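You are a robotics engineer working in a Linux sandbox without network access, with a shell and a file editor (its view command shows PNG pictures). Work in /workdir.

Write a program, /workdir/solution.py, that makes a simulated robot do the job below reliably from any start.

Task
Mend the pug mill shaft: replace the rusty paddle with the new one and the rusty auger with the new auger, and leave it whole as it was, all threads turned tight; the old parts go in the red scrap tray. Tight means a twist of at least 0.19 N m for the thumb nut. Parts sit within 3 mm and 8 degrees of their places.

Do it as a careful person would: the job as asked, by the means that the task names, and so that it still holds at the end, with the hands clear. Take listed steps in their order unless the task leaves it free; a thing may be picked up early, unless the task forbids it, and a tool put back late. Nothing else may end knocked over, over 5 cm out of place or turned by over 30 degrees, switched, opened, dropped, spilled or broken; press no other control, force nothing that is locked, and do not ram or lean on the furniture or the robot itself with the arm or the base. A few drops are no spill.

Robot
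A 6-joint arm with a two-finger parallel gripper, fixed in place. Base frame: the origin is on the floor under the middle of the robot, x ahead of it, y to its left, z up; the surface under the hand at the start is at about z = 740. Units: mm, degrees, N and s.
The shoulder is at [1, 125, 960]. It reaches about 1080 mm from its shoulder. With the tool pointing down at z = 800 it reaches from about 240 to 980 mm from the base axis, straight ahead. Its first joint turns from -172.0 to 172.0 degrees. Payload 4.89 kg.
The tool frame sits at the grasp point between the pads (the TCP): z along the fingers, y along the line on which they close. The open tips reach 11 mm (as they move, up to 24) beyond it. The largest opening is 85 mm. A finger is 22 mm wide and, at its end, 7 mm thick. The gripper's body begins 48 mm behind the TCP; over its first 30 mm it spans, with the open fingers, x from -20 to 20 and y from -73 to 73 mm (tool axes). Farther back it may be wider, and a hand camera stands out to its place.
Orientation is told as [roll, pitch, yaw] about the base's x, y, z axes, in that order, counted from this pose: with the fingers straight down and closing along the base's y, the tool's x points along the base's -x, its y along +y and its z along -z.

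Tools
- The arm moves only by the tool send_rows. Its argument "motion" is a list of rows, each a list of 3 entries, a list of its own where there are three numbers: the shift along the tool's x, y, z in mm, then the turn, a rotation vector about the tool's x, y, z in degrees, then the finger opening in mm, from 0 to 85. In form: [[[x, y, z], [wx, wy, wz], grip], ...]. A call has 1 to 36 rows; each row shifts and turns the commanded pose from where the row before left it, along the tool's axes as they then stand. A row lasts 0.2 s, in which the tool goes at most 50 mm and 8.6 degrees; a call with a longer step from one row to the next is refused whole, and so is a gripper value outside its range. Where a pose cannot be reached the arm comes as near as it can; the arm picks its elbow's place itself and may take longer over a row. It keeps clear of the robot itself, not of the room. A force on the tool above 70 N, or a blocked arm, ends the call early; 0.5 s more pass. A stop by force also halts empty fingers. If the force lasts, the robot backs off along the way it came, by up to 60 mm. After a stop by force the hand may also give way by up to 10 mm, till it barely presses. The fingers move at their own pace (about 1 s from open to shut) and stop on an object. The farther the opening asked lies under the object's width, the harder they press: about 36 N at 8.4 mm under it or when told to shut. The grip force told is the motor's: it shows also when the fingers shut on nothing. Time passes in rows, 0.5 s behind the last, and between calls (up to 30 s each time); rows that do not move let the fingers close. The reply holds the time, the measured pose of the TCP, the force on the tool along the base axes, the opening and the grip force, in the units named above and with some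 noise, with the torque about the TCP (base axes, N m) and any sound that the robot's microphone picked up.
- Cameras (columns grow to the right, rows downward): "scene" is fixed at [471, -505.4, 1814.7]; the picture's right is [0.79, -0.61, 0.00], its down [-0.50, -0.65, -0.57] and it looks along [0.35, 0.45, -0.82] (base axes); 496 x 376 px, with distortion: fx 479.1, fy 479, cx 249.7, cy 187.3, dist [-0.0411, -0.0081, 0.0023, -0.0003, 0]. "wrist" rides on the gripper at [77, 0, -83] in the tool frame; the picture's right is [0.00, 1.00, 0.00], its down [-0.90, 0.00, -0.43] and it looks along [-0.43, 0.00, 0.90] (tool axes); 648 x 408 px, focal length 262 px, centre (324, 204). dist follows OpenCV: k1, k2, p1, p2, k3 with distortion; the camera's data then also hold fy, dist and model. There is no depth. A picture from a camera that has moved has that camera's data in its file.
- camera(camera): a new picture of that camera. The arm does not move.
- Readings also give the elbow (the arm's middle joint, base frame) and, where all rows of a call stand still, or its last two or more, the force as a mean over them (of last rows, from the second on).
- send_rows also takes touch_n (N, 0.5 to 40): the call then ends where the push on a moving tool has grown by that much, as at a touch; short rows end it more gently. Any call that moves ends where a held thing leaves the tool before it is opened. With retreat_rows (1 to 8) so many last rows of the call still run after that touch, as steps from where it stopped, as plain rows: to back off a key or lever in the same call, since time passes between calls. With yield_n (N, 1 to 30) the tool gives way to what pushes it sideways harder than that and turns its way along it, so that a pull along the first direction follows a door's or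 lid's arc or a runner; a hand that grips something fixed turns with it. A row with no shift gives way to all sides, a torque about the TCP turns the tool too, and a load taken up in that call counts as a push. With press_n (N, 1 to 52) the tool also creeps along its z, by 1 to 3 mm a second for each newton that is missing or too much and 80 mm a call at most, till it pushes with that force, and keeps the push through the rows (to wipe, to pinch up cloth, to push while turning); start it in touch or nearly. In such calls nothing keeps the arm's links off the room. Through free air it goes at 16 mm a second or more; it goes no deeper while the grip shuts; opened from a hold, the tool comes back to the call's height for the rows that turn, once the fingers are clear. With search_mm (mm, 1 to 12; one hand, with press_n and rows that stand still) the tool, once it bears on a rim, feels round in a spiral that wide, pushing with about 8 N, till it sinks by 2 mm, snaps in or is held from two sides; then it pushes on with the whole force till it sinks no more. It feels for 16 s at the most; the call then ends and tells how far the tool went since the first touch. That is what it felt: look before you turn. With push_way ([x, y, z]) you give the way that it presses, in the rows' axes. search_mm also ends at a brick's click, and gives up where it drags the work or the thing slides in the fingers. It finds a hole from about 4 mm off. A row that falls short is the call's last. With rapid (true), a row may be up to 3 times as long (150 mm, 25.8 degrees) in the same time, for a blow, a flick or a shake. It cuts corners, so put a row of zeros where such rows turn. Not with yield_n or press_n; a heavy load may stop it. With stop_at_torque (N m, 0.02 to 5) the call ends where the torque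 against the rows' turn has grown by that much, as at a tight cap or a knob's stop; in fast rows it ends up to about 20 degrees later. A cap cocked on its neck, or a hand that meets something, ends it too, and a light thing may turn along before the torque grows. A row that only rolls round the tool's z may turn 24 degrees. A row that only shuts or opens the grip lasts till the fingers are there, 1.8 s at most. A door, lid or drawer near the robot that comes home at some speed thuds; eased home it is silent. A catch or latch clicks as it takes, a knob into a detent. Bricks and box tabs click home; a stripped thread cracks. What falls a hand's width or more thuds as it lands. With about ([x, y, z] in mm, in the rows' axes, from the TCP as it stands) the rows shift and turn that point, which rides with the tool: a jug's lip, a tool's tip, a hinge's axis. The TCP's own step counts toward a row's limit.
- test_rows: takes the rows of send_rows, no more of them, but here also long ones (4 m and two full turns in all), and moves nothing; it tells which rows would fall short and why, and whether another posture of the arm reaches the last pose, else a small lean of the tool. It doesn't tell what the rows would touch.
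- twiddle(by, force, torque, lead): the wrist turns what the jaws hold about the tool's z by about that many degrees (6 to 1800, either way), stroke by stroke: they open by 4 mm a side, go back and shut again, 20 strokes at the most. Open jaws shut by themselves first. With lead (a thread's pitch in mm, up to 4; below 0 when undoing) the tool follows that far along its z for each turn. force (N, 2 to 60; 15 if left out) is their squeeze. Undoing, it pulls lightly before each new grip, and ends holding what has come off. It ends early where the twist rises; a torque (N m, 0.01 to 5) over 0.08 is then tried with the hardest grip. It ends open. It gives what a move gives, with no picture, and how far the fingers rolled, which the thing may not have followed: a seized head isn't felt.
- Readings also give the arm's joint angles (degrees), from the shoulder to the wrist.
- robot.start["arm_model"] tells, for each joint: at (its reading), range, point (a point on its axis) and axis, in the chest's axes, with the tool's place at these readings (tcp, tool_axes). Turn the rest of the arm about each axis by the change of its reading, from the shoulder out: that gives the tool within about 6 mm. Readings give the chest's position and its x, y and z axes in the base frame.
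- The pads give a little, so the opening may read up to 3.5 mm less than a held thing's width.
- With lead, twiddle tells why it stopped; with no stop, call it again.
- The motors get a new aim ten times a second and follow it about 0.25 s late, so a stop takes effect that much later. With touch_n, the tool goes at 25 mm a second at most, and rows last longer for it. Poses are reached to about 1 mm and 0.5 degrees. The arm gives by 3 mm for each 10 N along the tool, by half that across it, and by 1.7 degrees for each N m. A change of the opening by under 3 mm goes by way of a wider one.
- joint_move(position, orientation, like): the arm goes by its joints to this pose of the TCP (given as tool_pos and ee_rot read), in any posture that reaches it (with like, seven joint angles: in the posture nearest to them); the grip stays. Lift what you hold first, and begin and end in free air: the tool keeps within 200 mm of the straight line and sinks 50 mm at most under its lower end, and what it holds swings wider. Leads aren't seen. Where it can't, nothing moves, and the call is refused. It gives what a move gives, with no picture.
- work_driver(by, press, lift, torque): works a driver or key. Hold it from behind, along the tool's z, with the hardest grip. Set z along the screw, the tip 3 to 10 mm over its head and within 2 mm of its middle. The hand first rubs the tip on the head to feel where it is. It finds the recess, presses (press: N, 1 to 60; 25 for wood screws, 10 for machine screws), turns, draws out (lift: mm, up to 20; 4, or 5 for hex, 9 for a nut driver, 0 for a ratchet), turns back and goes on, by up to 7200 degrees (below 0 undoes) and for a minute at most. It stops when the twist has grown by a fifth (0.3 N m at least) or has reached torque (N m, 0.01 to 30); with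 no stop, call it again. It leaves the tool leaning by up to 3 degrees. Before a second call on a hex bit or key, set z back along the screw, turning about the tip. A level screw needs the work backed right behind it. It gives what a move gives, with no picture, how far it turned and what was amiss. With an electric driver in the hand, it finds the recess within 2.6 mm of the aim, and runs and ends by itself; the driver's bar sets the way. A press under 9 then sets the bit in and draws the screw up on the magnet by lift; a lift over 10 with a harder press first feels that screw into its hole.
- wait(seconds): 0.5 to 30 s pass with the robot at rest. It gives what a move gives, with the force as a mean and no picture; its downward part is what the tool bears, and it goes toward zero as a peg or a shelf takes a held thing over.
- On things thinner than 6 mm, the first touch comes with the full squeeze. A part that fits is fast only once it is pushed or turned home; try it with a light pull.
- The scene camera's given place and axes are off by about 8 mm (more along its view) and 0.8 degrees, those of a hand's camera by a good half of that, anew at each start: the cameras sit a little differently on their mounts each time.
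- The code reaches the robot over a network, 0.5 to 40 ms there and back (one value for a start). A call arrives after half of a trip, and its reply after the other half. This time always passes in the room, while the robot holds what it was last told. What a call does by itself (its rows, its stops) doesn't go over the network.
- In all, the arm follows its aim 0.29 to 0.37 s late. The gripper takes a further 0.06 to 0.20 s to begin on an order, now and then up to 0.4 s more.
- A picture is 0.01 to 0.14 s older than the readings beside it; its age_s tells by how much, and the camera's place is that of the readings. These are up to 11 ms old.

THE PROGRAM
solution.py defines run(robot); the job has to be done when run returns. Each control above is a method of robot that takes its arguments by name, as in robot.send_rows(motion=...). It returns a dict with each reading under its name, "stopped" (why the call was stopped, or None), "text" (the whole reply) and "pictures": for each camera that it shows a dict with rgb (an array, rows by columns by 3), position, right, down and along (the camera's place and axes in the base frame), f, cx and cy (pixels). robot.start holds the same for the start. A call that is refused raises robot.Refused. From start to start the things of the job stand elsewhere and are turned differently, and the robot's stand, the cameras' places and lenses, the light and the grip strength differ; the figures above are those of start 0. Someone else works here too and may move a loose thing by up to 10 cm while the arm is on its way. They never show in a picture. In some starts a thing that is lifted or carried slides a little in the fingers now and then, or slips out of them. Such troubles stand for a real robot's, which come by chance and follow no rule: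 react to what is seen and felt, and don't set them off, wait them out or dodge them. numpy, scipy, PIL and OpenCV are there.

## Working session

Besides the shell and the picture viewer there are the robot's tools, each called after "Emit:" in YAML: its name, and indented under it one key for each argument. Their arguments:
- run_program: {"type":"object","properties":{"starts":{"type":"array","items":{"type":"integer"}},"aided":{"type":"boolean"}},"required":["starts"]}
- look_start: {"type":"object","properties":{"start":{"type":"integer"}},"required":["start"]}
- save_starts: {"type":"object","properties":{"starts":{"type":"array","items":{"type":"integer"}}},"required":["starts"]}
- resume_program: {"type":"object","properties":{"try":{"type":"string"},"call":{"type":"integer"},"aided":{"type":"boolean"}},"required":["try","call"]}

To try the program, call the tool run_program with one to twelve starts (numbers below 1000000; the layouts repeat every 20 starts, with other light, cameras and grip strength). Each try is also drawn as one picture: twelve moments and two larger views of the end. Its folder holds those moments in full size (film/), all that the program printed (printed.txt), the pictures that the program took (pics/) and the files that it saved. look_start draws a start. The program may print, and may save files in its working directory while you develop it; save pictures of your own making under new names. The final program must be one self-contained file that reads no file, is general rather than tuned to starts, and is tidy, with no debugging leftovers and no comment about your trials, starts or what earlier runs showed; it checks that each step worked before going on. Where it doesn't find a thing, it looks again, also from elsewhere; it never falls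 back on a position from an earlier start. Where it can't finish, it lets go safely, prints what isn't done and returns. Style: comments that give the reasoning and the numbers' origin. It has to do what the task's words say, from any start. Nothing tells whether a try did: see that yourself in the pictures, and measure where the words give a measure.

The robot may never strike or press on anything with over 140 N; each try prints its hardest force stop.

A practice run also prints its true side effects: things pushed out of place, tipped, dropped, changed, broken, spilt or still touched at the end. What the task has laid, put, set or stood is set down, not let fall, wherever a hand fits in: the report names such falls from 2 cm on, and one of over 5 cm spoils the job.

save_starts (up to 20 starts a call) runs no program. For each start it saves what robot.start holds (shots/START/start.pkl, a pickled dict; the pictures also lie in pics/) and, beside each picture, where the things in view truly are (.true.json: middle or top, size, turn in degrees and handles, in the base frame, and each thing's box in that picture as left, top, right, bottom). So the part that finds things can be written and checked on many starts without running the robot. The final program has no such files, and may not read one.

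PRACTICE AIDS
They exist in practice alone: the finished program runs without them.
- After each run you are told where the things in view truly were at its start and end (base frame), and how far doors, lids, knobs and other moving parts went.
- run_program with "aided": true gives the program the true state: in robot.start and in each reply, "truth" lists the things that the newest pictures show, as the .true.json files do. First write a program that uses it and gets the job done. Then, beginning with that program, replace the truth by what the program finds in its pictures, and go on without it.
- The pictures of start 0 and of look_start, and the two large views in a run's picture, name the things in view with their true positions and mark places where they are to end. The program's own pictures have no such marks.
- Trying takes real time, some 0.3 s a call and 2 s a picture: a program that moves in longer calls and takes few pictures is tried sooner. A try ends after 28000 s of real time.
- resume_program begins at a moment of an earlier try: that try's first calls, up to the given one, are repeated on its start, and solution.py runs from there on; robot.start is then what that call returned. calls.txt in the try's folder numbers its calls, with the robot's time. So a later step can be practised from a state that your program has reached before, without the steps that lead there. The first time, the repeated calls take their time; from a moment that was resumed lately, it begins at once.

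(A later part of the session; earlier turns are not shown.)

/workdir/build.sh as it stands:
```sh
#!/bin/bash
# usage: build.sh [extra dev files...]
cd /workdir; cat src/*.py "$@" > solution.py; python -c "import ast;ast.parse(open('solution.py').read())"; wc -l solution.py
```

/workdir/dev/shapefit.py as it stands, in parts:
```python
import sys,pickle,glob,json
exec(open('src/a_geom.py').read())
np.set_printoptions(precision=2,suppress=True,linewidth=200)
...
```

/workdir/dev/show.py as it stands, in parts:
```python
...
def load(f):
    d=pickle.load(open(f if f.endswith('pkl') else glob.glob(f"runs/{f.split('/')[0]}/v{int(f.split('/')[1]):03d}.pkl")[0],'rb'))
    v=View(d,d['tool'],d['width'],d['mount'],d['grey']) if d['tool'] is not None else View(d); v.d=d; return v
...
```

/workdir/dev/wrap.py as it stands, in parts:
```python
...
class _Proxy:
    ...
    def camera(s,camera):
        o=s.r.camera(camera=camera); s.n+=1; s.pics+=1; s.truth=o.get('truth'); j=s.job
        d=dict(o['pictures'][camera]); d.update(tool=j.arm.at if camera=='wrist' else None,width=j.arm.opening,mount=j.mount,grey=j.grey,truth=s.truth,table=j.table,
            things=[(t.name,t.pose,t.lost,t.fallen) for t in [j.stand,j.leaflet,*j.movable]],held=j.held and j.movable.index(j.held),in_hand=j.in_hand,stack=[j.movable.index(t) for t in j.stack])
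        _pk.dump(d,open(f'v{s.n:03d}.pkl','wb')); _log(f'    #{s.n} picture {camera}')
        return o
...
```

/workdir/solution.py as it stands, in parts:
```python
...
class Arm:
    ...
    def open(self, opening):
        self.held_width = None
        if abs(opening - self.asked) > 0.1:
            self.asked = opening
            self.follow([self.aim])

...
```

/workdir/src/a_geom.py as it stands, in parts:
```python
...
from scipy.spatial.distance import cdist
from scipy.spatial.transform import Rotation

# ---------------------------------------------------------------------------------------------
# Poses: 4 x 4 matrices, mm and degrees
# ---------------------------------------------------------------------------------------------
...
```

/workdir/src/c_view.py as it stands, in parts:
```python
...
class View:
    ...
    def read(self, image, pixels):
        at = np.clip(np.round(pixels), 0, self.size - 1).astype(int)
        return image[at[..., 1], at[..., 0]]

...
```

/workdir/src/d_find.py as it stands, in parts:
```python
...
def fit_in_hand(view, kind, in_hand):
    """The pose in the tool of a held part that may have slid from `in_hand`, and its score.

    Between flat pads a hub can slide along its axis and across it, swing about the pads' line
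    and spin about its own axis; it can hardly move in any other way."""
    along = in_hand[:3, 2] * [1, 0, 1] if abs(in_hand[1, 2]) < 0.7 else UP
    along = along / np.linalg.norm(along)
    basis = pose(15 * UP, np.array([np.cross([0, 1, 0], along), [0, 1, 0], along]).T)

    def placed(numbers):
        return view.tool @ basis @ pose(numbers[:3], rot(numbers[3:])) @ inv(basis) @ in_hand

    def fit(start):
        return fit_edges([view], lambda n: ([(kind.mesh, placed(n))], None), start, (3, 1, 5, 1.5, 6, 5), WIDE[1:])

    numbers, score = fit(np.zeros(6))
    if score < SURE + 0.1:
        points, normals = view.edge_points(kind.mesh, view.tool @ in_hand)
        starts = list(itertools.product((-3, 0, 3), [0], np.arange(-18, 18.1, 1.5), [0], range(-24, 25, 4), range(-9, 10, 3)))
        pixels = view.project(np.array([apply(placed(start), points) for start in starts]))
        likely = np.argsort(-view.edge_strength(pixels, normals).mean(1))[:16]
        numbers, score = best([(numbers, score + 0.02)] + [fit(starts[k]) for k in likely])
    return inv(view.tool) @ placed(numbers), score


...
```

```bash
cd /workdir; grep -v '^    #' runs/026_start70/log.txt | cut -c1-200 | head -120
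```

```text
[0s #0] survey
[0s #0] overview 
[27s #15] overview 
  -> survey cpu 5.9 stand [ 600.8 -459.4  740.4] yaw 45.01 mount [1.6 3.3 2.6] [-0.   0.2 -0.1] leaflet [ 655.1 -864.8  870.7]
     rusty paddle: [ 600.8 -459.4  850.4] yaw 45.0 tilt 0.0  ERR [-0.2  0.6  0.4] yaw 0.0 truetilt 0
     scrap tray: [ 819.  -241.7  744.4] yaw 44.8 tilt 0.0  ERR [-1.  -1.7  0.4] yaw -0.2 truetilt None
     new auger: [ 560.8 -673.5  767.4] yaw 123.1 tilt 0.0  ERR [-1.2  0.5  0.4] yaw 0.1 truetilt 0
     new paddle: [ 351.2 -511.3  754.4] yaw 88.5 tilt 0.0  ERR [-0.8  0.7  0.4] yaw -0.5 truetilt 0
[36s #18] move thumb nut table_places
[36s #18] unscrew
[36s #18] reach thumb nut 
  -> reach cpu 0.1 thumb nut: [ 600.8 -459.4  955.4] yaw 144.8 tilt 0.0  ERR [-0.2  0.6  0.4] yaw -0.0 truetilt 0 lean 0
[104s #46] nut_holds
  -> nut_holds cpu 0.0 True
[115s #52] nut_holds
  -> nut_holds cpu 0.0 False
[118s #54] lift
  -> in hand slid [ 0.4 -0.1 -0.5] [ 0.3 -0.9 -0.1] thumb nut: [ 601.4 -459.9  989.1] yaw 144.8 tilt 0.9  ERR [-0.6  0.1  1.1] yaw 0.0 truetilt 0
[121s #57] put table_places
[121s #57] choose thumb nut  <lambda>
  -> choose cpu 0.0 grip lean 1 goal [ 560.9 -232.8  740.4] yaw 7 tilt 0
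  -> in hand slid [-0.1  0.4  0.6] [-0.2  0.4 -0.1] thumb nut: [ 562.5 -233.4  863. ] yaw 7.9 tilt 0.2  ERR [0.5 0.6 1. ] yaw -0.0 truetilt 1
[128s #60] occupied  thumb nut 
  -> occupied cpu 0.0 False 0.0
[128s #60] touch_down 
  -> touch_down cpu 0.0 True off [ 0.8 -0.9  0.2]
[136s #63] let_go
[140s #66] move rusty auger tray_places
[140s #66] choose rusty auger  <lambda>
  -> choose cpu 0.0 grip lean 0 goal [ 818.9 -286.9  744.4] yaw -15 tilt 0
[140s #66] reach rusty auger 
  -> reach cpu 0.2 rusty auger: [ 600.8 -459.4  919.4] yaw 45.0 tilt 0.0  ERR [-0.2  0.6  0.4] yaw 0.0 truetilt 0 lean 0
[157s #74] lift
  -> in hand slid [-0.2  0.5 -0.3] [ 0.6 -0.4  0. ] rusty auger: [ 600.5 -459.4 1007.4] yaw 45.0 tilt 0.7  ERR [-0.5  0.6  0.4] yaw -0.0 truetilt 0
[162s #77] put tray_places
[162s #77] choose rusty auger  <lambda>
  -> choose cpu 0.0 grip lean 1 goal [ 818.9 -286.9  744.4] yaw -15 tilt 0
  -> in hand slid [ 0.9 -0.4 -0. ] [-1.   0.1  0.2] rusty auger: [ 817.5 -288.5  886.5] yaw -15.4 tilt 1.1  ERR [-0.5  0.5  1.5] yaw -0.4 truetilt 1
[171s #80] touch_down 
  -> touch_down cpu 0.0 True off [-1.3  0.1  0.6]
[179s #83] let_go
[183s #86] move good paddle table_places
[183s #86] choose good paddle  <lambda>
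  -> choose cpu 0.0 grip lean 42 goal [ 455.3 -337.2  740.4] yaw 143 tilt 0
[183s #86] reach good paddle 
  -> reach cpu 0.1 good paddle: [ 600.8 -459.4  878.4] yaw 135.0 tilt 0.0  ERR [-0.2  0.6  0.4] yaw 0.0 truetilt 0 lean 42
[195s #91] lift
  -> in hand slid [ 0.2  0.9 -0.4] [-0.   0.   0.1] good paddle: [ 602.1 -458.9  995.6] yaw 134.9 tilt 0.2  ERR [0.1 1.1 0.6] yaw -0.1 truetilt 0
[201s #94] put table_places
[201s #94] choose good paddle  <lambda>
  -> choose cpu 0.0 grip lean 42 goal [ 455.3 -337.2  740.4] yaw 143 tilt 0
  -> in hand slid [-0.7  0.4  0.2] [-0.  -0.2 -0.2] good paddle: [ 419.1 -311.   855.1] yaw 143.8 tilt 0.3  ERR [0.1 1.  1.1] yaw -0.2 truetilt 0
[206s #97] occupied  good paddle 
  -> occupied cpu 0.0 False 0.0
[206s #97] touch_down 
### DEV DROP good paddle at [449.4, -333.7, 800.7] call 100
!!! [213s #101] SETBACK it left the fingers
[213s #101] let_go
[217s #104] locate good paddle
[218s #105] overview  
[234s #111] inspect good paddle
  -> locate cpu 23.3 good paddle: [ 452.1 -339.9  754.4] yaw 138.7 tilt 0.0  ERR [0.1 0.1 0.4] yaw -0.3 truetilt 0
[248s #114] move rusty paddle tray_places
[248s #114] choose rusty paddle  <lambda>
  -> choose cpu 0.9 grip lean 42 goal [ 855.4 -204.9  744.5] yaw 150 tilt 0
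[248s #114] reach rusty paddle 
  -> reach cpu 0.2 rusty paddle: [ 600.8 -459.4  850.4] yaw 45.0 tilt 0.0  ERR [-0.2  0.6  0.4] yaw 0.0 truetilt 0 lean 42
[268s #119] lift
  -> in hand slid [ 0.1  0.3 -0.3] [-0.1 -0.2  0.1] rusty paddle: [ 601.1 -458.6  993.9] yaw 44.9 tilt 0.1  ERR [0.1 0.4 0.9] yaw -0.1 truetilt 0
[275s #122] put tray_places
[275s #122] choose rusty paddle  <lambda>
  -> choose cpu 0.2 grip lean 42 goal [ 855.4 -204.9  744.5] yaw 150 tilt 0
### DEV DROP rusty paddle at [734.6, -314.9, 970.6] call 124
!!! [281s #125] SETBACK it left the fingers
[281s #125] locate rusty paddle
[283s #126] overview  
[295s #132] inspect rusty paddle
  -> locate cpu 10.1 rusty paddle: [ 717.  -339.1  764. ] yaw -112.7 tilt 35.8  ERR [-0.   0.9 -0. ] yaw 0.3 truetilt 36
[301s #135] move rusty paddle tray_places
[301s #135] choose rusty paddle  goals
  -> choose cpu 0.2 grip lean 15 goal [ 375.8 -727.5  740.4] yaw 150 tilt 0
[301s #135] reach rusty paddle 
  -> reach cpu 0.1 rusty paddle: [ 716.7 -339.   764. ] yaw -112.7 tilt 35.8  ERR [-0.3  1.   0. ] yaw 0.3 truetilt 36 lean 27
[318s #143] lift
[321s #144] put righting_places
[321s #144] choose rusty paddle  goals
  -> choose cpu 0.0 grip lean 15 goal [ 375.8 -727.5  740.4] yaw 150 tilt 0
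  -> in hand slid [ 0.9 -0.2 -0.7] [-0.3 -0.1 -0.1] rusty paddle: [ 384.8 -742.5  867.6] yaw 150.3 tilt 0.5  ERR [-0.2  0.5  0.6] yaw 0.3 truetilt 1
[329s #147] occupied  rusty paddle 
  -> occupied cpu 0.0 False 0.0
[329s #147] touch_down 
  -> touch_down cpu 0.0 True off [-0.2  0.   0.7]
[336s #150] let_go
[340s #153] move rusty paddle tray_places
[340s #153] locate rusty paddle
[344s #157] inspect rusty paddle
  -> locate cpu 7.5 rusty paddle: [ 375.2 -727.1  754.4] yaw -30.0 tilt 0.0  ERR [0.2 0.9 0.4] yaw -0.0 truetilt 0
[350s #160] move rusty paddle tray_places
[350s #160] choose rusty paddle  <lambda>
  -> choose cpu 0.4 grip lean 42 goal [ 854.2 -206.8  744.8] yaw -30 tilt 0
[350s #160] reach rusty paddle 
  -> reach cpu 0.1 rusty paddle: [ 375.2 -727.2  754.3] yaw -30.0 tilt 0.0  ERR [0.2 0.8 0.3] yaw 0.0 truetilt 0 lean 42
!!! [367s #168] SETBACK the fingers didn't get the rusty paddle
[367s #168] let_go
[370s #171] move rusty paddle tray_places
[370s #171] locate rusty paddle
  -> refresh MOVED 97 rusty paddle: [ 388.5 -630.8  754.3] yaw 157.5 tilt 0.0  ERR [0.5 0.2 0.3] yaw 0.5 truetilt 0
  -> locate cpu 0.4 rusty paddle: [ 388.5 -630.8  754.4] yaw 157.5 tilt 0.0  ERR [0.5 0.2 0.4] yaw 0.5 truetilt 0
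[376s #175] move rusty paddle tray_places
[376s #175] choose rusty paddle  <lambda>
  -> choose cpu 0.6 grip lean 42 goal [ 854.2 -206.8  744.8] yaw 150 tilt 0
[376s #175] reach rusty paddle 
  -> reach cpu 0.1 rusty paddle: [ 388.5 -630.8  754.2] yaw 157.5 tilt 0.0  ERR [0.5 0.2 0.2] yaw 0.5 truetilt 0 lean 42
[392s #185] lift
[394s #186] put tray_places
[394s #186] choose rusty paddle  <lambda>
  -> choose cpu 0.3 grip lean 42 goal [ 859.3 -211.9  744.8] yaw 150 tilt 0
### DEV DROP rusty paddle at [381.1, -631.2, 1019.2] call 188
!!! [400s #189] SETBACK it left the fingers
[400s #189] locate rusty paddle
```

```bash
cd /workdir; python - <<'E'
p='src/d_find.py'; s=open(p).read()
old="""        starts = list(itertools.product((-3, 0, 3), [0], np.arange(-18, 18.1, 1.5), [0], range(-24, 25, 4), range(-9, 10, 3)))
"""
new="""        starts = list(itertools.product((-3, 0, 3), [0], np.arange(-18, 18.1, 1.5),
                                        [0], range(-24, 25, 4), range(-9, 10, 3)))
"""
assert old in s; open(p,'w').write(s.replace(old,new))
p='src/c_view.py'; s=open(p).read(); open(p,'w').write('\n'+s)
p='src/a_geom.py'; s=open(p).read()
s=s.replace("import Rotation\n\n# ---","import Rotation\n\n\n# ---"); open(p,'w').write(s)
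E
./build.sh; python dev/lint.py; awk 'length>120' solution.py | wc -l; cat dev/all7.sh; (time bash dev/all7.sh) 2>&1 | tail -4; grep -c NO /tmp/all7.txt; grep -c -i traceback /tmp/all7.txt; wc -l /tmp/all7.txt; ./build.sh; grep -n -E "open\(|pickle|truth" solution.py | grep -v "arm.open\|def open"
```

```text
2022 solution.py
never read: ['_']
undefined: set()
0
cd /workdir; export OMP_NUM_THREADS=1 OPENBLAS_NUM_THREADS=1
timeout 500 python dev/t7.py 0 1 2 3 4 5 6 7 8 9 > /tmp/a.txt & timeout 500 python dev/t7.py 10 11 12 13 14 15 16 17 18 19 > /tmp/b.txt; wait; cat /tmp/a.txt /tmp/b.txt | sed 's/thumb nut/nut/g; s/rusty /r/g; s/good padd/gp/g; s/new paddl/np/g; s/new auger/na/g' > /tmp/all7.txt

real	3m27.363s
user	6m6.973s
sys	0m1.872s
0
0
20 /tmp/all7.txt
2022 solution.py
```

Emit:
run_program:
  starts: [200,201,202,203,204,205,206,207,208,209]

```text
start 200: the program ran to its end; ended at 577 s after 305 calls; force stops 0; side effects: none; picture: runs/027_start200/film.png
truly, at the start (base frame, mm): paddle middle [800.0, 100.0, 794.0], turned -90.0 degrees; paddle middle [800.0, 100.0, 822.0], turned 0.0 degrees; paddle middle [683.0, -99.0, 754.0], turned 152.0 degrees; paddle middle [800.0, 100.0, 878.0], turned 0.0 degrees; auger middle [915.0, -47.0, 767.0], turned -73.0 degrees; thumb nut middle [800.0, 100.0, 955.0], turned -90.0 degrees; rusty paddle middle [800.0, 100.0, 850.0], turned -90.0 degrees; rusty auger middle [800.0, 100.0, 919.0], turned -90.0 degrees; red scrap tray top [800.0, 410.0, 744.0], turned -90.0 degrees
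truly, at the end (base frame, mm): paddle middle [800.0, 100.0, 794.0], turned -90.0 degrees; paddle middle [800.0, 100.0, 822.0], turned 0.0 degrees; paddle middle [800.0, 100.0, 850.0], turned -90.0 degrees; paddle middle [800.0, 100.0, 878.0], turned 0.0 degrees; auger middle [800.0, 100.0, 919.0], turned -90.0 degrees; thumb nut middle [800.0, 100.0, 955.0], turned -110.0 degrees; rusty paddle middle [789.0, 360.0, 758.0], turned 165.0 degrees; rusty auger middle [834.0, 440.0, 771.0], turned -150.0 degrees; red scrap tray top [800.0, 410.0, 744.0], turned -90.0 degrees
The shaft is mended, and the old parts are in the scrap tray.

start 201: the program ran to its end; ended at 572 s after 313 calls; force stops 0; side effects: none; picture: runs/027_start201/film.png
truly, at the start (base frame, mm): paddle middle [389.0, 672.0, 794.0], turned -45.0 degrees; paddle middle [389.0, 672.0, 822.0], turned 45.0 degrees; paddle middle [343.0, 537.0, 754.0], turned -45.0 degrees; paddle middle [389.0, 672.0, 878.0], turned 45.0 degrees; auger middle [641.0, 444.0, 767.0], turned -60.0 degrees; thumb nut middle [389.0, 672.0, 955.0], turned -45.0 degrees; rusty paddle middle [389.0, 672.0, 850.0], turned -45.0 degrees; rusty auger middle [389.0, 672.0, 919.0], turned -45.0 degrees; red scrap tray top [170.0, 891.0, 744.0], turned -45.0 degrees
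truly, at the end (base frame, mm): paddle middle [389.0, 672.0, 794.0], turned -45.0 degrees; paddle middle [389.0, 672.0, 822.0], turned 45.0 degrees; paddle middle [389.0, 672.0, 850.0], turned -46.0 degrees; paddle middle [389.0, 672.0, 878.0], turned 45.0 degrees; auger middle [389.0, 672.0, 919.0], turned -45.0 degrees; thumb nut middle [389.0, 672.0, 955.0], turned -49.0 degrees; rusty paddle middle [135.0, 925.0, 758.0], turned -120.0 degrees; rusty auger middle [217.0, 889.0, 771.0], turned -105.0 degrees; red scrap tray top [170.0, 891.0, 744.0], turned -45.0 degrees
The shaft is mended, and the old parts are in the scrap tray.

start 202: the program ran to its end; ended at 611 s after 330 calls; force stops 0; side effects: none; picture: runs/027_start202/film.png
truly, at the start (base frame, mm): paddle middle [400.0, 650.0, 794.0], turned 0.0 degrees; paddle middle [400.0, 650.0, 822.0], turned 90.0 degrees; paddle middle [602.0, 451.0, 754.0], turned -12.0 degrees; paddle middle [400.0, 650.0, 878.0], turned 90.0 degrees; auger middle [628.0, 702.0, 767.0], turned 140.0 degrees; thumb nut middle [400.0, 650.0, 955.0], turned 0.0 degrees; rusty paddle middle [400.0, 650.0, 850.0], turned 0.0 degrees; rusty auger middle [400.0, 650.0, 919.0], turned 0.0 degrees; red scrap tray top [90.0, 650.0, 744.0], turned 0.0 degrees
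truly, at the end (base frame, mm): paddle middle [400.0, 650.0, 794.0], turned 0.0 degrees; paddle middle [400.0, 650.0, 822.0], turned 90.0 degrees; paddle middle [400.0, 650.0, 850.0], turned -1.0 degrees; paddle middle [400.0, 650.0, 878.0], turned 89.0 degrees; auger middle [400.0, 650.0, 919.0], turned -179.0 degrees; thumb nut middle [400.0, 650.0, 955.0], turned -20.0 degrees; rusty paddle middle [139.0, 644.0, 758.0], turned 74.0 degrees; rusty auger middle [58.0, 680.0, 771.0], turned 90.0 degrees; red scrap tray top [90.0, 650.0, 744.0], turned 0.0 degrees
The shaft is mended, and the old parts are in the scrap tray.

start 203: the program ran to its end; ended at 572 s after 293 calls; force stops 0; side effects: none; picture: runs/027_start203/film.png
truly, at the start (base frame, mm): paddle middle [389.0, 742.0, 794.0], turned -45.0 degrees; paddle middle [389.0, 742.0, 822.0], turned 45.0 degrees; paddle middle [582.0, 702.0, 754.0], turned -37.0 degrees; paddle middle [389.0, 742.0, 878.0], turned 45.0 degrees; auger middle [510.0, 628.0, 767.0], turned 132.0 degrees; thumb nut middle [389.0, 742.0, 955.0], turned -45.0 degrees; rusty paddle middle [389.0, 742.0, 850.0], turned -45.0 degrees; rusty auger middle [389.0, 742.0, 919.0], turned -45.0 degrees; red scrap tray top [170.0, 962.0, 744.0], turned -45.0 degrees
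truly, at the end (base frame, mm): paddle middle [389.0, 742.0, 794.0], turned -45.0 degrees; paddle middle [389.0, 742.0, 822.0], turned 45.0 degrees; paddle middle [389.0, 743.0, 850.0], turned -45.0 degrees; paddle middle [389.0, 743.0, 878.0], turned 45.0 degrees; auger middle [389.0, 743.0, 919.0], turned 135.0 degrees; thumb nut middle [389.0, 742.0, 955.0], turned -53.0 degrees; rusty paddle middle [135.0, 996.0, 758.0], turned -120.0 degrees; rusty auger middle [217.0, 961.0, 771.0], turned -106.0 degrees; red scrap tray top [170.0, 962.0, 744.0], turned -45.0 degrees
The shaft is mended, and the old parts are in the scrap tray.

start 204: the program ran to its end; ended at 575 s after 304 calls; force stops 0; side effects: none; picture: runs/027_start204/film.png
truly, at the start (base frame, mm): paddle middle [800.0, 50.0, 794.0], turned -90.0 degrees; paddle middle [800.0, 50.0, 822.0], turned 0.0 degrees; paddle middle [758.0, -203.0, 754.0], turned 53.0 degrees; paddle middle [800.0, 50.0, 878.0], turned 0.0 degrees; auger middle [892.0, -127.0, 767.0], turned -34.0 degrees; thumb nut middle [800.0, 50.0, 955.0], turned -90.0 degrees; rusty paddle middle [800.0, 50.0, 850.0], turned -90.0 degrees; rusty auger middle [800.0, 50.0, 919.0], turned -90.0 degrees; red scrap tray top [800.0, 360.0, 744.0], turned -90.0 degrees
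truly, at the end (base frame, mm): paddle middle [800.0, 50.0, 794.0], turned -90.0 degrees; paddle middle [800.0, 50.0, 822.0], turned 0.0 degrees; paddle middle [800.0, 50.0, 850.0], turned 89.0 degrees; paddle middle [800.0, 50.0, 878.0], turned 1.0 degrees; auger middle [800.0, 50.0, 919.0], turned 90.0 degrees; thumb nut middle [800.0, 50.0, 955.0], turned -115.0 degrees; rusty paddle middle [765.0, 347.0, 758.0], turned -90.0 degrees; rusty auger middle [833.0, 390.0, 771.0], turned -150.0 degrees; red scrap tray top [800.0, 360.0, 744.0], turned -90.0 degrees
The shaft is mended, and the old parts are in the scrap tray.

start 205: the program ran to its end; ended at 587 s after 303 calls; force stops 0; side effects: none; picture: runs/027_start205/film.png
truly, at the start (base frame, mm): paddle middle [601.0, -530.0, 794.0], turned -135.0 degrees; paddle middle [601.0, -530.0, 822.0], turned -45.0 degrees; paddle middle [394.0, -430.0, 754.0], turned -27.0 degrees; paddle middle [601.0, -530.0, 878.0], turned -45.0 degrees; auger middle [503.0, -711.0, 767.0], turned 128.0 degrees; thumb nut middle [601.0, -530.0, 955.0], turned -135.0 degrees; rusty paddle middle [601.0, -530.0, 850.0], turned -135.0 degrees; rusty auger middle [601.0, -530.0, 919.0], turned -135.0 degrees; red scrap tray top [820.0, -311.0, 744.0], turned -135.0 degrees
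truly, at the end (base frame, mm): paddle middle [601.0, -530.0, 794.0], turned -135.0 degrees; paddle middle [601.0, -530.0, 822.0], turned -45.0 degrees; paddle middle [601.0, -531.0, 850.0], turned 45.0 degrees; paddle middle [600.0, -530.0, 878.0], turned -45.0 degrees; auger middle [601.0, -530.0, 919.0], turned -135.0 degrees; thumb nut middle [601.0, -530.0, 955.0], turned -148.0 degrees; rusty paddle middle [787.0, -294.0, 758.0], turned -135.0 degrees; rusty auger middle [863.0, -314.0, 771.0], turned 165.0 degrees; red scrap tray top [820.0, -311.0, 744.0], turned -135.0 degrees
The shaft is mended, and the old parts are in the scrap tray.

start 206: the program ran to its end; ended at 786 s after 402 calls; force stops 0; side effects: none; picture: runs/027_start206/film.png
truly, at the start (base frame, mm): paddle middle [700.0, 450.0, 794.0], turned -90.0 degrees; paddle middle [700.0, 450.0, 822.0], turned 0.0 degrees; paddle middle [773.0, 270.0, 754.0], turned -130.0 degrees; paddle middle [700.0, 450.0, 878.0], turned 0.0 degrees; auger middle [931.0, 478.0, 767.0], turned -176.0 degrees; thumb nut middle [700.0, 450.0, 955.0], turned -90.0 degrees; rusty paddle middle [700.0, 450.0, 850.0], turned -90.0 degrees; rusty auger middle [700.0, 450.0, 919.0], turned -90.0 degrees; red scrap tray top [700.0, 760.0, 744.0], turned -90.0 degrees
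truly, at the end (base frame, mm): paddle middle [700.0, 450.0, 794.0], turned -90.0 degrees; paddle middle [700.0, 450.0, 822.0], turned 0.0 degrees; paddle middle [700.0, 449.0, 850.0], turned -90.0 degrees; paddle middle [701.0, 449.0, 878.0], turned 0.0 degrees; auger middle [700.0, 450.0, 919.0], turned 90.0 degrees; thumb nut middle [700.0, 450.0, 955.0], turned -110.0 degrees; rusty paddle middle [699.0, 726.0, 758.0], turned -180.0 degrees; rusty auger middle [731.0, 808.0, 771.0], turned -149.0 degrees; red scrap tray top [702.0, 763.0, 744.0], turned -90.0 degrees
Setback: the rusty auger doesn't go down to its place.
Setback: the rusty auger doesn't go down to its place.
The shaft is mended, and the old parts are in the scrap tray.

start 207: the program ran to its end; ended at 590 s after 303 calls; force stops 0; side effects: none; picture: runs/027_start207/film.png
truly, at the start (base frame, mm): paddle middle [700.0, -50.0, 794.0], turned -90.0 degrees; paddle middle [700.0, -50.0, 822.0], turned 0.0 degrees; paddle middle [944.0, 12.0, 754.0], turned 88.0 degrees; paddle middle [700.0, -50.0, 878.0], turned 0.0 degrees; auger middle [797.0, -338.0, 767.0], turned -134.0 degrees; thumb nut middle [700.0, -50.0, 955.0], turned -90.0 degrees; rusty paddle middle [700.0, -50.0, 850.0], turned -90.0 degrees; rusty auger middle [700.0, -50.0, 919.0], turned -90.0 degrees; red scrap tray top [700.0, 260.0, 744.0], turned -90.0 degrees
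truly, at the end (base frame, mm): paddle middle [700.0, -50.0, 794.0], turned -90.0 degrees; paddle middle [700.0, -50.0, 822.0], turned 0.0 degrees; paddle middle [700.0, -50.0, 850.0], turned 90.0 degrees; paddle middle [700.0, -50.0, 878.0], turned 0.0 degrees; auger middle [700.0, -50.0, 919.0], turned -91.0 degrees; thumb nut middle [700.0, -50.0, 955.0], turned -103.0 degrees; rusty paddle middle [688.0, 213.0, 758.0], turned -15.0 degrees; rusty auger middle [728.0, 289.0, 771.0], turned 30.0 degrees; red scrap tray top [700.0, 260.0, 744.0], turned -90.0 degrees
The shaft is mended, and the old parts are in the scrap tray.

start 208: the program ran to its end; ended at 748 s after 371 calls; force stops 0; side effects: none; picture: runs/027_start208/film.png
truly, at the start (base frame, mm): paddle middle [247.0, -813.0, 794.0], turned -135.0 degrees; paddle middle [247.0, -813.0, 822.0], turned -45.0 degrees; paddle middle [66.0, -860.0, 754.0], turned -106.0 degrees; paddle middle [247.0, -813.0, 878.0], turned -45.0 degrees; auger middle [404.0, -893.0, 767.0], turned -127.0 degrees; thumb nut middle [247.0, -813.0, 955.0], turned -135.0 degrees; rusty paddle middle [247.0, -813.0, 850.0], turned -135.0 degrees; rusty auger middle [247.0, -813.0, 919.0], turned -135.0 degrees; red scrap tray top [467.0, -594.0, 744.0], turned -135.0 degrees
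truly, at the end (base frame, mm): paddle middle [247.0, -813.0, 794.0], turned -136.0 degrees; paddle middle [247.0, -813.0, 822.0], turned -45.0 degrees; paddle middle [247.0, -813.0, 850.0], turned -135.0 degrees; paddle middle [247.0, -813.0, 878.0], turned -45.0 degrees; auger middle [247.0, -813.0, 919.0], turned -135.0 degrees; thumb nut middle [247.0, -813.0, 955.0], turned 150.0 degrees; rusty paddle middle [432.0, -619.0, 758.0], turned -56.0 degrees; rusty auger middle [518.0, -587.0, 771.0], turned -42.0 degrees; red scrap tray top [473.0, -590.0, 744.0], turned -132.0 degrees
Setback: the rusty auger slipped out of the fingers.
Setback: the new auger slipped out of the fingers.
The shaft is mended, and the old parts are in the scrap tray.

start 209: the program ran to its end; ended at 803 s after 410 calls; force stops 0; side effects: none; picture: runs/027_start209/film.png
truly, at the start (base frame, mm): paddle middle [601.0, -530.0, 794.0], turned -135.0 degrees; paddle middle [601.0, -530.0, 822.0], turned -45.0 degrees; paddle middle [276.0, -679.0, 754.0], turned -76.0 degrees; paddle middle [601.0, -530.0, 878.0], turned -45.0 degrees; auger middle [472.0, -770.0, 767.0], turned -89.0 degrees; thumb nut middle [601.0, -530.0, 955.0], turned -135.0 degrees; rusty paddle middle [601.0, -530.0, 850.0], turned -135.0 degrees; rusty auger middle [601.0, -530.0, 919.0], turned -135.0 degrees; red scrap tray top [820.0, -311.0, 744.0], turned -135.0 degrees
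truly, at the end (base frame, mm): paddle middle [601.0, -530.0, 794.0], turned -135.0 degrees; paddle middle [601.0, -530.0, 822.0], turned -45.0 degrees; paddle middle [601.0, -530.0, 850.0], turned -135.0 degrees; paddle middle [602.0, -530.0, 878.0], turned -45.0 degrees; auger middle [601.0, -530.0, 919.0], turned 45.0 degrees; thumb nut middle [601.0, -530.0, 955.0], turned -96.0 degrees; rusty paddle middle [844.0, -267.0, 758.0], turned -31.0 degrees; rusty auger middle [816.0, -353.0, 771.0], turned 164.0 degrees; red scrap tray top [820.0, -311.0, 744.0], turned -135.0 degrees
Setback: the thumb nut slipped out of the fingers.
Setback: the new paddle slipped out of the fingers.
Setback: the new paddle slipped out of the fingers.
Setback: the new paddle slipped out of the fingers.
The shaft is mended, and the old parts are in the scrap tray.
```

```bash
cd /workdir; cp solution.py dev/good_027.py; ls runs/027_start206 runs/027_start206/pics | head -120; sed -n 70,200p runs/027_start206/calls.txt | cut -c1-220
```

```text
runs/027_start206:
calls.txt
film
film.png
pics
printed.txt
solution.py

runs/027_start206/pics:
000_scene.json
000_scene.png
000_wrist.json
000_wrist.png
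003_wrist.json
003_wrist.png
007_wrist.json
007_wrist.png
011_wrist.json
011_wrist.png
015_wrist.json
015_wrist.png
018_wrist.json
018_wrist.png
022_wrist.json
022_wrist.png
073_wrist.json
073_wrist.png
077_wrist.json
077_wrist.png
097_wrist.json
097_wrist.png
101_wrist.json
101_wrist.png
108_wrist.json
108_wrist.png
115_wrist.json
115_wrist.png
123_wrist.json
123_wrist.png
134_wrist.json
134_wrist.png
138_wrist.json
138_wrist.png
141_wrist.json
141_wrist.png
153_wrist.json
153_wrist.png
160_wrist.json
160_wrist.png
167_wrist.json
167_wrist.png
174_wrist.json
174_wrist.png
185_wrist.json
185_wrist.png
188_wrist.json
188_wrist.png
192_wrist.json
192_wrist.png
204_wrist.json
204_wrist.png
210_wrist.json
210_wrist.png
217_wrist.json
217_wrist.png
232_wrist.json
232_wrist.png
236_wrist.json
236_wrist.png
250_wrist.json
250_wrist.png
253_wrist.json
253_wrist.png
256_wrist.json
256_wrist.png
267_wrist.json
267_wrist.png
270_wrist.json
270_wrist.png
279_wrist.json
279_wrist.png
296_wrist.json
296_wrist.png
300_wrist.json
300_wrist.png
303_wrist.json
303_wrist.png
311_wrist.json
311_wrist.png
328_wrist.json
328_wrist.png
332_wrist.json
332_wrist.png
335_wrist.json
335_wrist.png
343_wrist.json
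343_wrist.png
359_wrist.json
359_wrist.png
363_wrist.json
363_wrist.png
366_wrist.json
366_wrist.png
375_wrist.json
375_wrist.png
388_wrist.json
388_wrist.png
434_wrist.json
434_wrist.png
437_wrist.json
437_wrist.png
442_wrist.json
442_wrist.png
445_wrist.json
445_wrist.png
448_wrist.json
448_wrist.png
451_wrist.json
451_wrist.png
70 150.1 s send_rows
71 150.9 s send_rows
72 151.7 s send_rows
73 152.5 s send_rows
74 153.9 s send_rows
75 158.1 s send_rows
76 158.9 s send_rows
77 158.9 s camera
78 167.6 s send_rows
79 168.4 s send_rows
80 168.4 s camera
81 174.2 s send_rows
82 176.3 s send_rows
83 178.9 s send_rows
84 182.9 s send_rows
85 183.7 s send_rows
86 183.7 s camera
87 189.3 s send_rows
88 191.6 s send_rows
89 194.2 s send_rows
90 197.8 s send_rows
91 198.6 s send_rows
92 198.6 s camera
93 204.4 s send_rows
94 206.6 s send_rows
95 209.2 s send_rows
96 214.4 s send_rows
97 215.2 s send_rows
98 215.2 s camera
99 220.5 s send_rows
100 222.9 s send_rows
101 224.8 s send_rows
102 226.1 s send_rows
103 227.3 s send_rows
104 228.5 s send_rows
105 229.9 s send_rows
106 233.2 s send_rows
107 234.0 s send_rows
108 234.0 s camera
109 239.6 s send_rows
110 240.4 s send_rows
111 240.4 s camera
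112 249.1 s send_rows
113 249.9 s send_rows
114 249.9 s camera
115 251.2 s send_rows
116 254.6 s send_rows
117 255.4 s send_rows
118 256.2 s send_rows
119 257.0 s send_rows
120 258.4 s send_rows
121 261.0 s send_rows
122 267.2 s send_rows
123 268.1 s send_rows
124 268.1 s camera
125 273.6 s send_rows
126 275.9 s send_rows
127 278.5 s send_rows
128 282.1 s send_rows
129 282.9 s send_rows
130 282.9 s camera
131 288.7 s send_rows
132 291.0 s send_rows
133 293.6 s send_rows
134 297.4 s send_rows
135 298.2 s send_rows
136 298.2 s camera
137 303.6 s send_rows
138 305.9 s send_rows
139 308.5 s send_rows
140 313.9 s send_rows
141 314.7 s send_rows
142 314.8 s camera
143 319.7 s send_rows
144 322.1 s send_rows
145 323.7 s send_rows
146 324.7 s send_rows
147 325.9 s send_rows
148 327.1 s send_rows
149 328.6 s send_rows
150 331.4 s send_rows
151 332.2 s send_rows
152 332.2 s camera
153 338.2 s send_rows
154 339.1 s send_rows
155 339.1 s camera
156 348.4 s send_rows
157 349.2 s send_rows
158 349.2 s camera
159 350.7 s send_rows
160 354.1 s send_rows
161 354.9 s send_rows
162 355.7 s send_rows
163 356.5 s send_rows
164 357.3 s send_rows
165 358.8 s send_rows
166 361.4 s send_rows
167 367.8 s send_rows
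168 368.6 s send_rows
169 368.6 s camera
170 374.1 s send_rows
171 376.5 s send_rows
172 379.1 s send_rows
173 382.7 s send_rows
174 383.5 s send_rows
175 383.5 s camera
176 389.2 s send_rows
177 391.4 s send_rows
178 394.1 s send_rows
179 397.8 s send_rows
180 398.6 s send_rows
181 398.6 s camera
182 404.0 s send_rows
183 406.4 s send_rows
184 408.3 s send_rows
185 409.3 s send_rows
186 410.5 s send_rows
187 411.7 s send_rows
188 416.4 s send_rows
189 417.4 s send_rows
190 420.8 s send_rows
191 421.6 s send_rows
192 423.0 s send_rows
193 428.4 s send_rows
194 429.2 s send_rows
195 429.2 s camera
196 433.8 s send_rows
197 434.6 s send_rows
198 434.6 s camera
199 438.2 s send_rows
200 440.6 s send_rows
```

View /workdir/runs/027_start206/film.png

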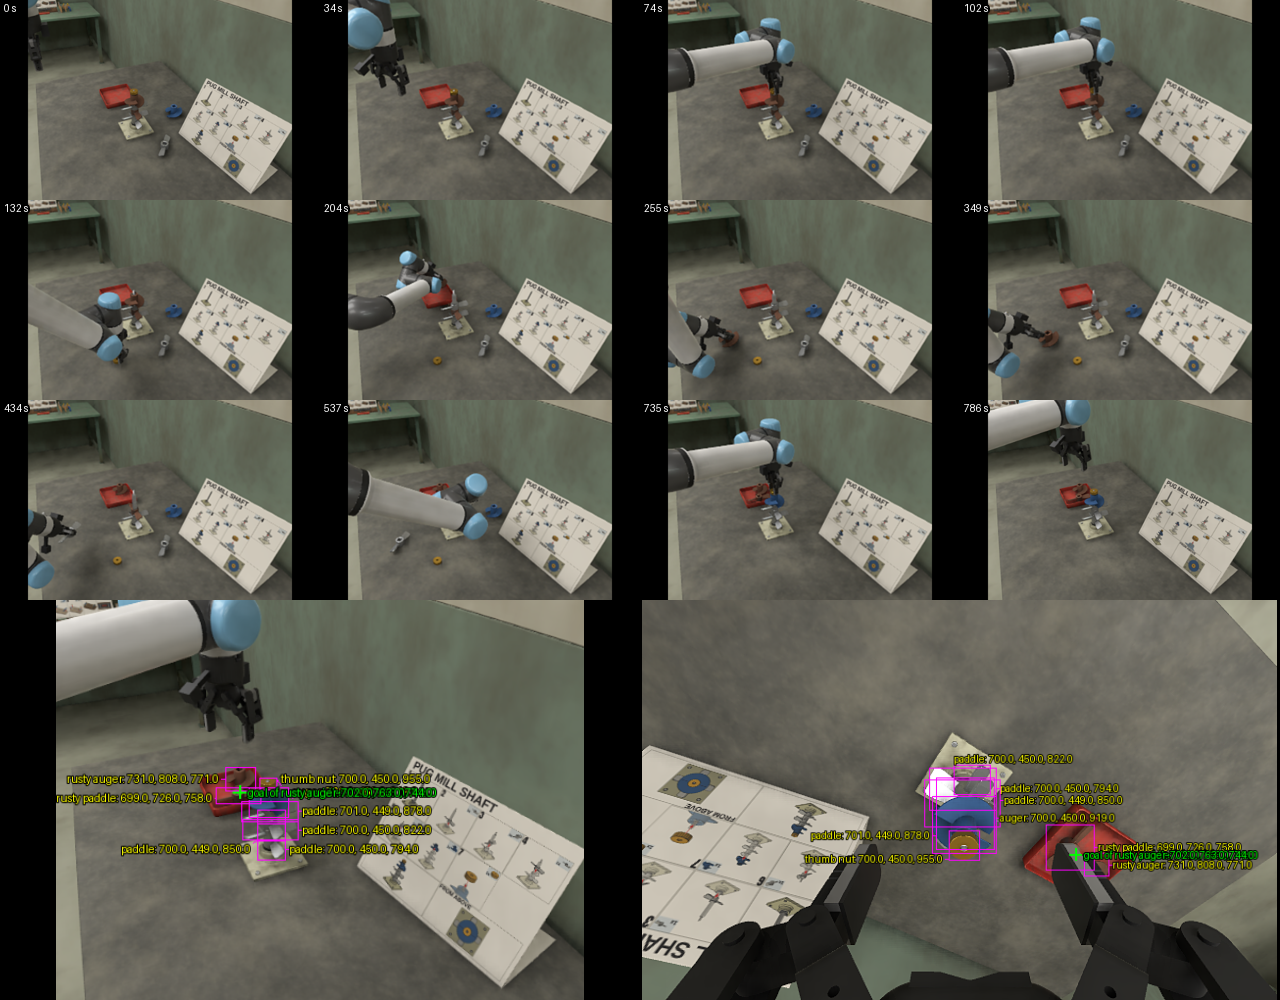

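```bash
cd /workdir; cat dev/wrap.py; ./build.sh dev/wrap.py
```

```text
# ======================= development wrapper (not part of the final program) =======================
import pickle as _pk, time as _time, traceback as _tb
np.set_printoptions(precision=1, suppress=True, linewidth=220)
_LOG=open('log.txt','w')
def _log(*a):
    print(*a,file=_LOG); _LOG.flush()
_print=print
def _say(*a):
    _print(*a); _log(*a)
_STD=('t','tool_pos','ee_rot','contact_force','moment','width','grasp_force','joint angles','elbow','chest position','chest axes',"joints allow a turn about the tool's z of",'mean force','stopped')
class _Proxy:
    def __init__(s,r):
        s.r=r; s.start=r.start; s.Refused=r.Refused; s.n=0; s.truth=r.start.get('truth'); s.t=0; s.pics=0
    def send_rows(s,motion,**k):
        o=s.r.send_rows(motion=motion,**k); s.n+=1; s.t=o['t']
        extra=[l[:160] for l in o['text'].split('\n') if l.split(':')[0] not in _STD]
        _log(f"    #{s.n} t{o['t']} rows{len(motion)}",k or '',o['tool_pos'],o['ee_rot'],'F',o.get('mean force',o['contact_force']),'M',o['moment'],'w',o['width'],o['grasp_force'],'q6',o['joint angles'][6],(o['stopped'] or '')[:100],extra or '')
        return o
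    def camera(s,camera):
        o=s.r.camera(camera=camera); s.n+=1; s.pics+=1; s.truth=o.get('truth'); j=s.job
        d=dict(o['pictures'][camera]); d.update(tool=j.arm.at if camera=='wrist' else None,width=j.arm.opening,mount=j.mount,grey=j.grey,truth=s.truth,table=j.table,
            things=[(t.name,t.pose,t.lost,t.fallen) for t in [j.stand,j.leaflet,*j.movable]],held=j.held and j.movable.index(j.held),in_hand=j.in_hand,stack=[j.movable.index(t) for t in j.stack])
        _pk.dump(d,open(f'v{s.n:03d}.pkl','wb')); _log(f'    #{s.n} picture {camera}')
        return o
    def __getattr__(s,n): return getattr(s.r,n)
_NAMES={'new paddle':'paddle','good paddle':'paddle','new auger':'auger','scrap tray':'red scrap tray'}
def _err(j,thing,frame=None):
    frame=thing.pose if frame is None else frame
    if frame is None: return f'{thing.name}: unknown'
    m=apply(frame,thing.kind.middle*[0,0,1]) if thing is not j.tray else frame[:3,3]+[0,0,4]
    txt=f'{thing.name}: {m} yaw {yaw_of(frame):.1f} tilt {tilt_of(frame):.1f}'
    c=[t for t in j.robot.truth or [] if t['name']==_NAMES.get(thing.name,thing.name)]
    if c:
        t=min(c,key=lambda t:np.linalg.norm(m-t.get('centre',t.get('top'))))
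        txt+=f"  ERR {m-t.get('centre',t.get('top'))} yaw {wrap(yaw_of(frame)-t['yaw'],thing.kind.period or 1e-3):.1f} truetilt {t.get('tilt')}"
    return txt
def _trace(cls,name,after=None,loud=False):
    f=getattr(cls,name)
    def g(self,*a,**k):
        (_say if loud else _log)(f"[{self.robot.t:.0f}s #{self.robot.n}] {name}",*[getattr(x,'name',getattr(x,'__name__','')) for x in a])
        c=_time.process_time(); r=f(self,*a,**k); c=_time.process_time()-c
        if after: _log(f'  -> {name} cpu {c:.1f}',after(self,r,*a))
        return r
    setattr(cls,name,g)
_trace(Job,'survey',lambda j,r:f'stand {j.stand.pose[:3,3]} yaw {yaw_of(j.stand.pose):.2f} mount {j.mount[:3,3]} {rotvec(j.mount)} leaflet {j.leaflet.lost or j.leaflet.middle}\n     '+'\n     '.join(_err(j,t) for t in (j.old_paddle,j.tray,j.new_auger,j.new_paddle)))
_trace(Job,'locate',lambda j,r,t:_err(j,t))
_trace(Job,'reach',lambda j,r,t,g,*a:_err(j,t)+f' lean {180-tilt_of(j.arm.at):.0f}')
_trace(Job,'choose',lambda j,r,*a:None if r is None else f'grip lean {180-tilt_of(r[0]):.0f} goal {r[1][:3,3]} yaw {yaw_of(r[1]):.0f} tilt {tilt_of(r[1]):.0f}')
for _n in ('move','tighten','lift','put','let_go','inspect','overview','unscrew','check_work','lay_down','withdraw'): _trace(Job,_n)
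for _n in ('slide_home','slip_nut_on','touch_down'): _trace(Job,_n,lambda j,r,s:f'{r} off {j.held_pose[:3,3]-s[:3,3]}')
for _n in ('nut_holds','nip_up','seek_on_shaft'): _trace(Job,_n,lambda j,r,*a:r)
_trace(Job,'occupied',lambda j,r,v,t,g:f'{r} {v.clutter(np.append(g[:2,3],j.table),t.kind.radius+10,j.bodies())}')
def _sr(j,r,views,t):
    f,s=refine(views,t,t.pose,THREADED,FINE,j.bodies(t)); d=inv(t.pose)@f
    return f'{r} {t.name} score {s:.2f} off {d[:3,3]} {rotvec(d)}'
_trace(Job,'sits_right',_sr)
_cg=Job.picture
def _check(j):
    b=j.in_hand; v=_cg(j)
    if j.held is not None:
        d=j.in_hand@inv(b); _log('  -> in hand slid',apply(d,[0,0,15])-[0,0,15],rotvec(d),_err(j,j.held,j.held_pose))
    return v
Job.picture=_check
_rf=Job.refresh
def _refresh(j,v):
    b={t:(t.pose,t.lost) for t in j.loose()}; _rf(j,v)
    for t,(P,l) in b.items():
        if t.lost and not l: _log('  -> refresh LOST',t.name)
        elif P is not None and apart(P,t.pose)[0]>4: _log('  -> refresh MOVED',round(apart(P,t.pose)[0]),_err(j,t))
Job.refresh=_refresh
_ns=Job.next_step
def _next(j):
    try: return _ns(j)
    except Setback as e:
        _log(f'!!! [{j.robot.t:.0f}s #{j.robot.n}] SETBACK',e); raise
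Job.next_step=_next
_init=Job.__init__
def _i(j,r): _init(j,r); r.job=j
Job.__init__=_i
_run=run
def run(robot):
    p=_Proxy(robot)
    try: _run(p)
    except Exception: _say(_tb.format_exc())
    _say('end t',p.t,'calls',p.n,'pics',p.pics,'cpu',round(_time.process_time()))
2108 solution.py
```

Emit:
run_program:
  starts: [206]
  aided: true

```text
start 206: the program ran to its end; ended at 621 s after 335 calls; force stops 0; side effects: none; picture: runs/028_start206/film.png
truly, at the start (base frame, mm): paddle middle [700.0, 450.0, 794.0], turned -90.0 degrees; paddle middle [700.0, 450.0, 822.0], turned 0.0 degrees; paddle middle [773.0, 270.0, 754.0], turned -130.0 degrees; paddle middle [700.0, 450.0, 878.0], turned 0.0 degrees; auger middle [931.0, 478.0, 767.0], turned -176.0 degrees; thumb nut middle [700.0, 450.0, 955.0], turned -90.0 degrees; rusty paddle middle [700.0, 450.0, 850.0], turned -90.0 degrees; rusty auger middle [700.0, 450.0, 919.0], turned -90.0 degrees; red scrap tray top [700.0, 760.0, 744.0], turned -90.0 degrees
truly, at the end (base frame, mm): paddle middle [700.0, 450.0, 794.0], turned -90.0 degrees; paddle middle [700.0, 450.0, 822.0], turned 0.0 degrees; paddle middle [700.0, 450.0, 850.0], turned -90.0 degrees; paddle middle [701.0, 450.0, 878.0], turned 0.0 degrees; auger middle [701.0, 449.0, 919.0], turned 90.0 degrees; thumb nut middle [700.0, 450.0, 955.0], turned -115.0 degrees; rusty paddle middle [685.0, 807.0, 758.0], turned -165.0 degrees; rusty auger middle [732.0, 729.0, 771.0], turned -178.0 degrees; red scrap tray top [700.0, 760.0, 744.0], turned -90.0 degrees
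Setback: the fingers didn't get the new auger.
The shaft is mended, and the old parts are in the scrap tray.
end t 621.4 calls 335 pics 42 cpu 36
```

```bash
cd /workdir; cat > solution.py <<'E'
def run(robot):
    print(robot.start["text"])
    robot.camera(camera="wrist")
E
python - <<'E'
import cv2,numpy as np,json
d='runs/027_start206/pics/'
ims=[cv2.imread(d+n+'_wrist.png') for n in ('097','101','108','217')]
cv2.imwrite('/tmp/m.png',np.vstack([np.hstack(ims[:2]),np.hstack(ims[2:])]))
for n in ('101','108','115','153','160','167','204','210','217'): print(n,json.load(open(d+n+'_wrist.json')))
E
grep -v '^    #' runs/028_start206/log.txt | grep -B6 -A8 SETBACK | cut -c1-200
```

```text
101 {'position': [584.9, 725.1, 904.1], 'right': [-0.518, 0.8544, -0.0396], 'down': [0.285, 0.216, 0.9339], 'along': [0.8065, 0.4725, -0.3554], 'f': 262.4, 'cx': 324.0, 'cy': 204.0, 'age_s': 0.04}
108 {'position': [583.7, 722.5, 901.6], 'right': [-0.5081, 0.8611, -0.0164], 'down': [0.2776, 0.1817, 0.9433], 'along': [0.8153, 0.4748, -0.3314], 'f': 262.4, 'cx': 324.0, 'cy': 204.0, 'age_s': 0.041}
115 {'position': [582.9, 723.1, 900.2], 'right': [-0.5085, 0.861, -0.0074], 'down': [0.2841, 0.1759, 0.9425], 'along': [0.8129, 0.4772, -0.3341], 'f': 262.4, 'cx': 324.0, 'cy': 204.0, 'age_s': 0.038}
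153 {'position': [582.3, 721.7, 903.6], 'right': [-0.5083, 0.8611, -0.0027], 'down': [0.2887, 0.1734, 0.9415], 'along': [0.8113, 0.4778, -0.3368], 'f': 262.4, 'cx': 324.0, 'cy': 204.0, 'age_s': 0.033}
160 {'position': [583.0, 723.3, 902.4], 'right': [-0.5084, 0.8611, -0.0102], 'down': [0.2832, 0.1785, 0.9423], 'along': [0.8132, 0.4761, -0.3346], 'f': 262.4, 'cx': 324.0, 'cy': 204.0, 'age_s': 0.021}
167 {'position': [585.6, 722.5, 905.1], 'right': [-0.5093, 0.8605, -0.0079], 'down': [0.2959, 0.1837, 0.9374], 'along': [0.8081, 0.4751, -0.3481], 'f': 262.4, 'cx': 324.0, 'cy': 204.0, 'age_s': 0.014}
204 {'position': [581.7, 722.3, 901.8], 'right': [-0.5055, 0.8628, 0.0048], 'down': [0.2895, 0.1644, 0.943], 'along': [0.8128, 0.4781, -0.3328], 'f': 262.4, 'cx': 324.0, 'cy': 204.0, 'age_s': 0.014}
210 {'position': [583.7, 722.2, 899.3], 'right': [-0.5146, 0.8574, -0.0044], 'down': [0.2819, 0.1741, 0.9435], 'along': [0.8098, 0.4842, -0.3313], 'f': 262.4, 'cx': 324.0, 'cy': 204.0, 'age_s': 0.028}
217 {'position': [583.1, 722.7, 900.6], 'right': [-0.5076, 0.8616, -0.0082], 'down': [0.2856, 0.1772, 0.9418], 'along': [0.8129, 0.4757, -0.336], 'f': 262.4, 'cx': 324.0, 'cy': 204.0, 'age_s': 0.046}
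  -> locate cpu 0.5 new auger: [930.4 477.9 767.4] yaw 3.8 tilt 0.1  ERR [-0.6 -0.1  0.4] yaw -0.2 truetilt 0
[356s #185] move new auger shaft_places
[356s #185] choose new auger  <lambda>
  -> choose cpu 0.0 grip lean 30 goal [699.7 449.8 892.5] yaw -90 tilt 0
[356s #185] reach new auger 
  -> reach cpu 0.1 new auger: [930.4 477.8 767.5] yaw 4.0 tilt 0.1  ERR [-0.6 -0.2  0.5] yaw 0.0 truetilt 0 lean 30
!!! [368s #194] SETBACK the fingers didn't get the new auger
[368s #194] let_go
[372s #197] move new auger shaft_places
[372s #197] locate new auger
  -> refresh MOVED 86 new auger: [1007.6  515.7  767.5] yaw -177.1 tilt 0.0  ERR [-0.4 -0.3  0.5] yaw -1.1 truetilt 0
  -> locate cpu 0.5 new auger: [1007.6  515.7  767.4] yaw -176.9 tilt 0.0  ERR [-0.4 -0.3  0.4] yaw -0.9 truetilt 0
[376s #201] move new auger shaft_places
[376s #201] choose new auger  <lambda>
  -> choose cpu 0.0 None
```

Emit:
resume_program:
  try: "027_start206"
  call: 82
  aided: true

```text
start 206: the program ran to its end; ended at 176 s after 1 calls; force stops 0; side effects: pug worn auger is still touched; picture: runs/029_start206/film.png
truly, at the start (base frame, mm): paddle middle [700.0, 450.0, 794.0], turned -90.0 degrees; paddle middle [700.0, 450.0, 822.0], turned 0.0 degrees; paddle middle [773.0, 270.0, 754.0], turned -130.0 degrees; paddle middle [700.0, 450.0, 878.0], turned 0.0 degrees; auger middle [931.0, 478.0, 767.0], turned -176.0 degrees; thumb nut middle [700.0, 450.0, 955.0], turned -90.0 degrees; rusty paddle middle [700.0, 450.0, 850.0], turned -90.0 degrees; rusty auger middle [700.0, 450.0, 919.0], turned -90.0 degrees; red scrap tray top [700.0, 760.0, 744.0], turned -90.0 degrees
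truly, at the end (base frame, mm): paddle middle [700.0, 450.0, 794.0], turned -90.0 degrees; paddle middle [700.0, 450.0, 822.0], turned 0.0 degrees; paddle middle [773.0, 270.0, 754.0], turned -130.0 degrees; paddle middle [700.0, 450.0, 878.0], turned 0.0 degrees; auger middle [931.0, 478.0, 767.0], turned -176.0 degrees; thumb nut middle [552.0, 273.0, 748.0], turned -120.0 degrees; rusty paddle middle [700.0, 450.0, 850.0], turned -90.0 degrees; rusty auger middle [732.0, 810.0, 790.0], turned -149.0 degrees; red scrap tray top [700.0, 760.0, 744.0], turned -90.0 degrees; scrap tray middle [700.0, 760.0, 755.0], turned -90.0 degrees
t: 176.3
tool_pos: [724.6, 805.8, 820.6]
ee_rot: [-1.2, -45.2, 31.4]
contact_force: [0.8, -0.8, -3.1]
moment: [0.0, 0.0, 0.02]
width: 35.9
grasp_force: 41.8
joint angles: [45.7, 83.3, 0.0, 19.7, 147.1, 101.3, 10.2]
elbow: [348.8, 309.7, 1011.5]
joints allow a turn about the tool's z of: [160.0, -180.0]
chest position: [-0.0, -0.0, 960.1]
chest axes: [[1.0, 0.0, -0.0001], [0.0, 1.0, -0.0001], [0.0001, 0.0001, 1.0]]
stopped in row 8: the force on the tool changed by as much as was asked; the commanded pose now lies on the row's line, as far along as the tool got
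```

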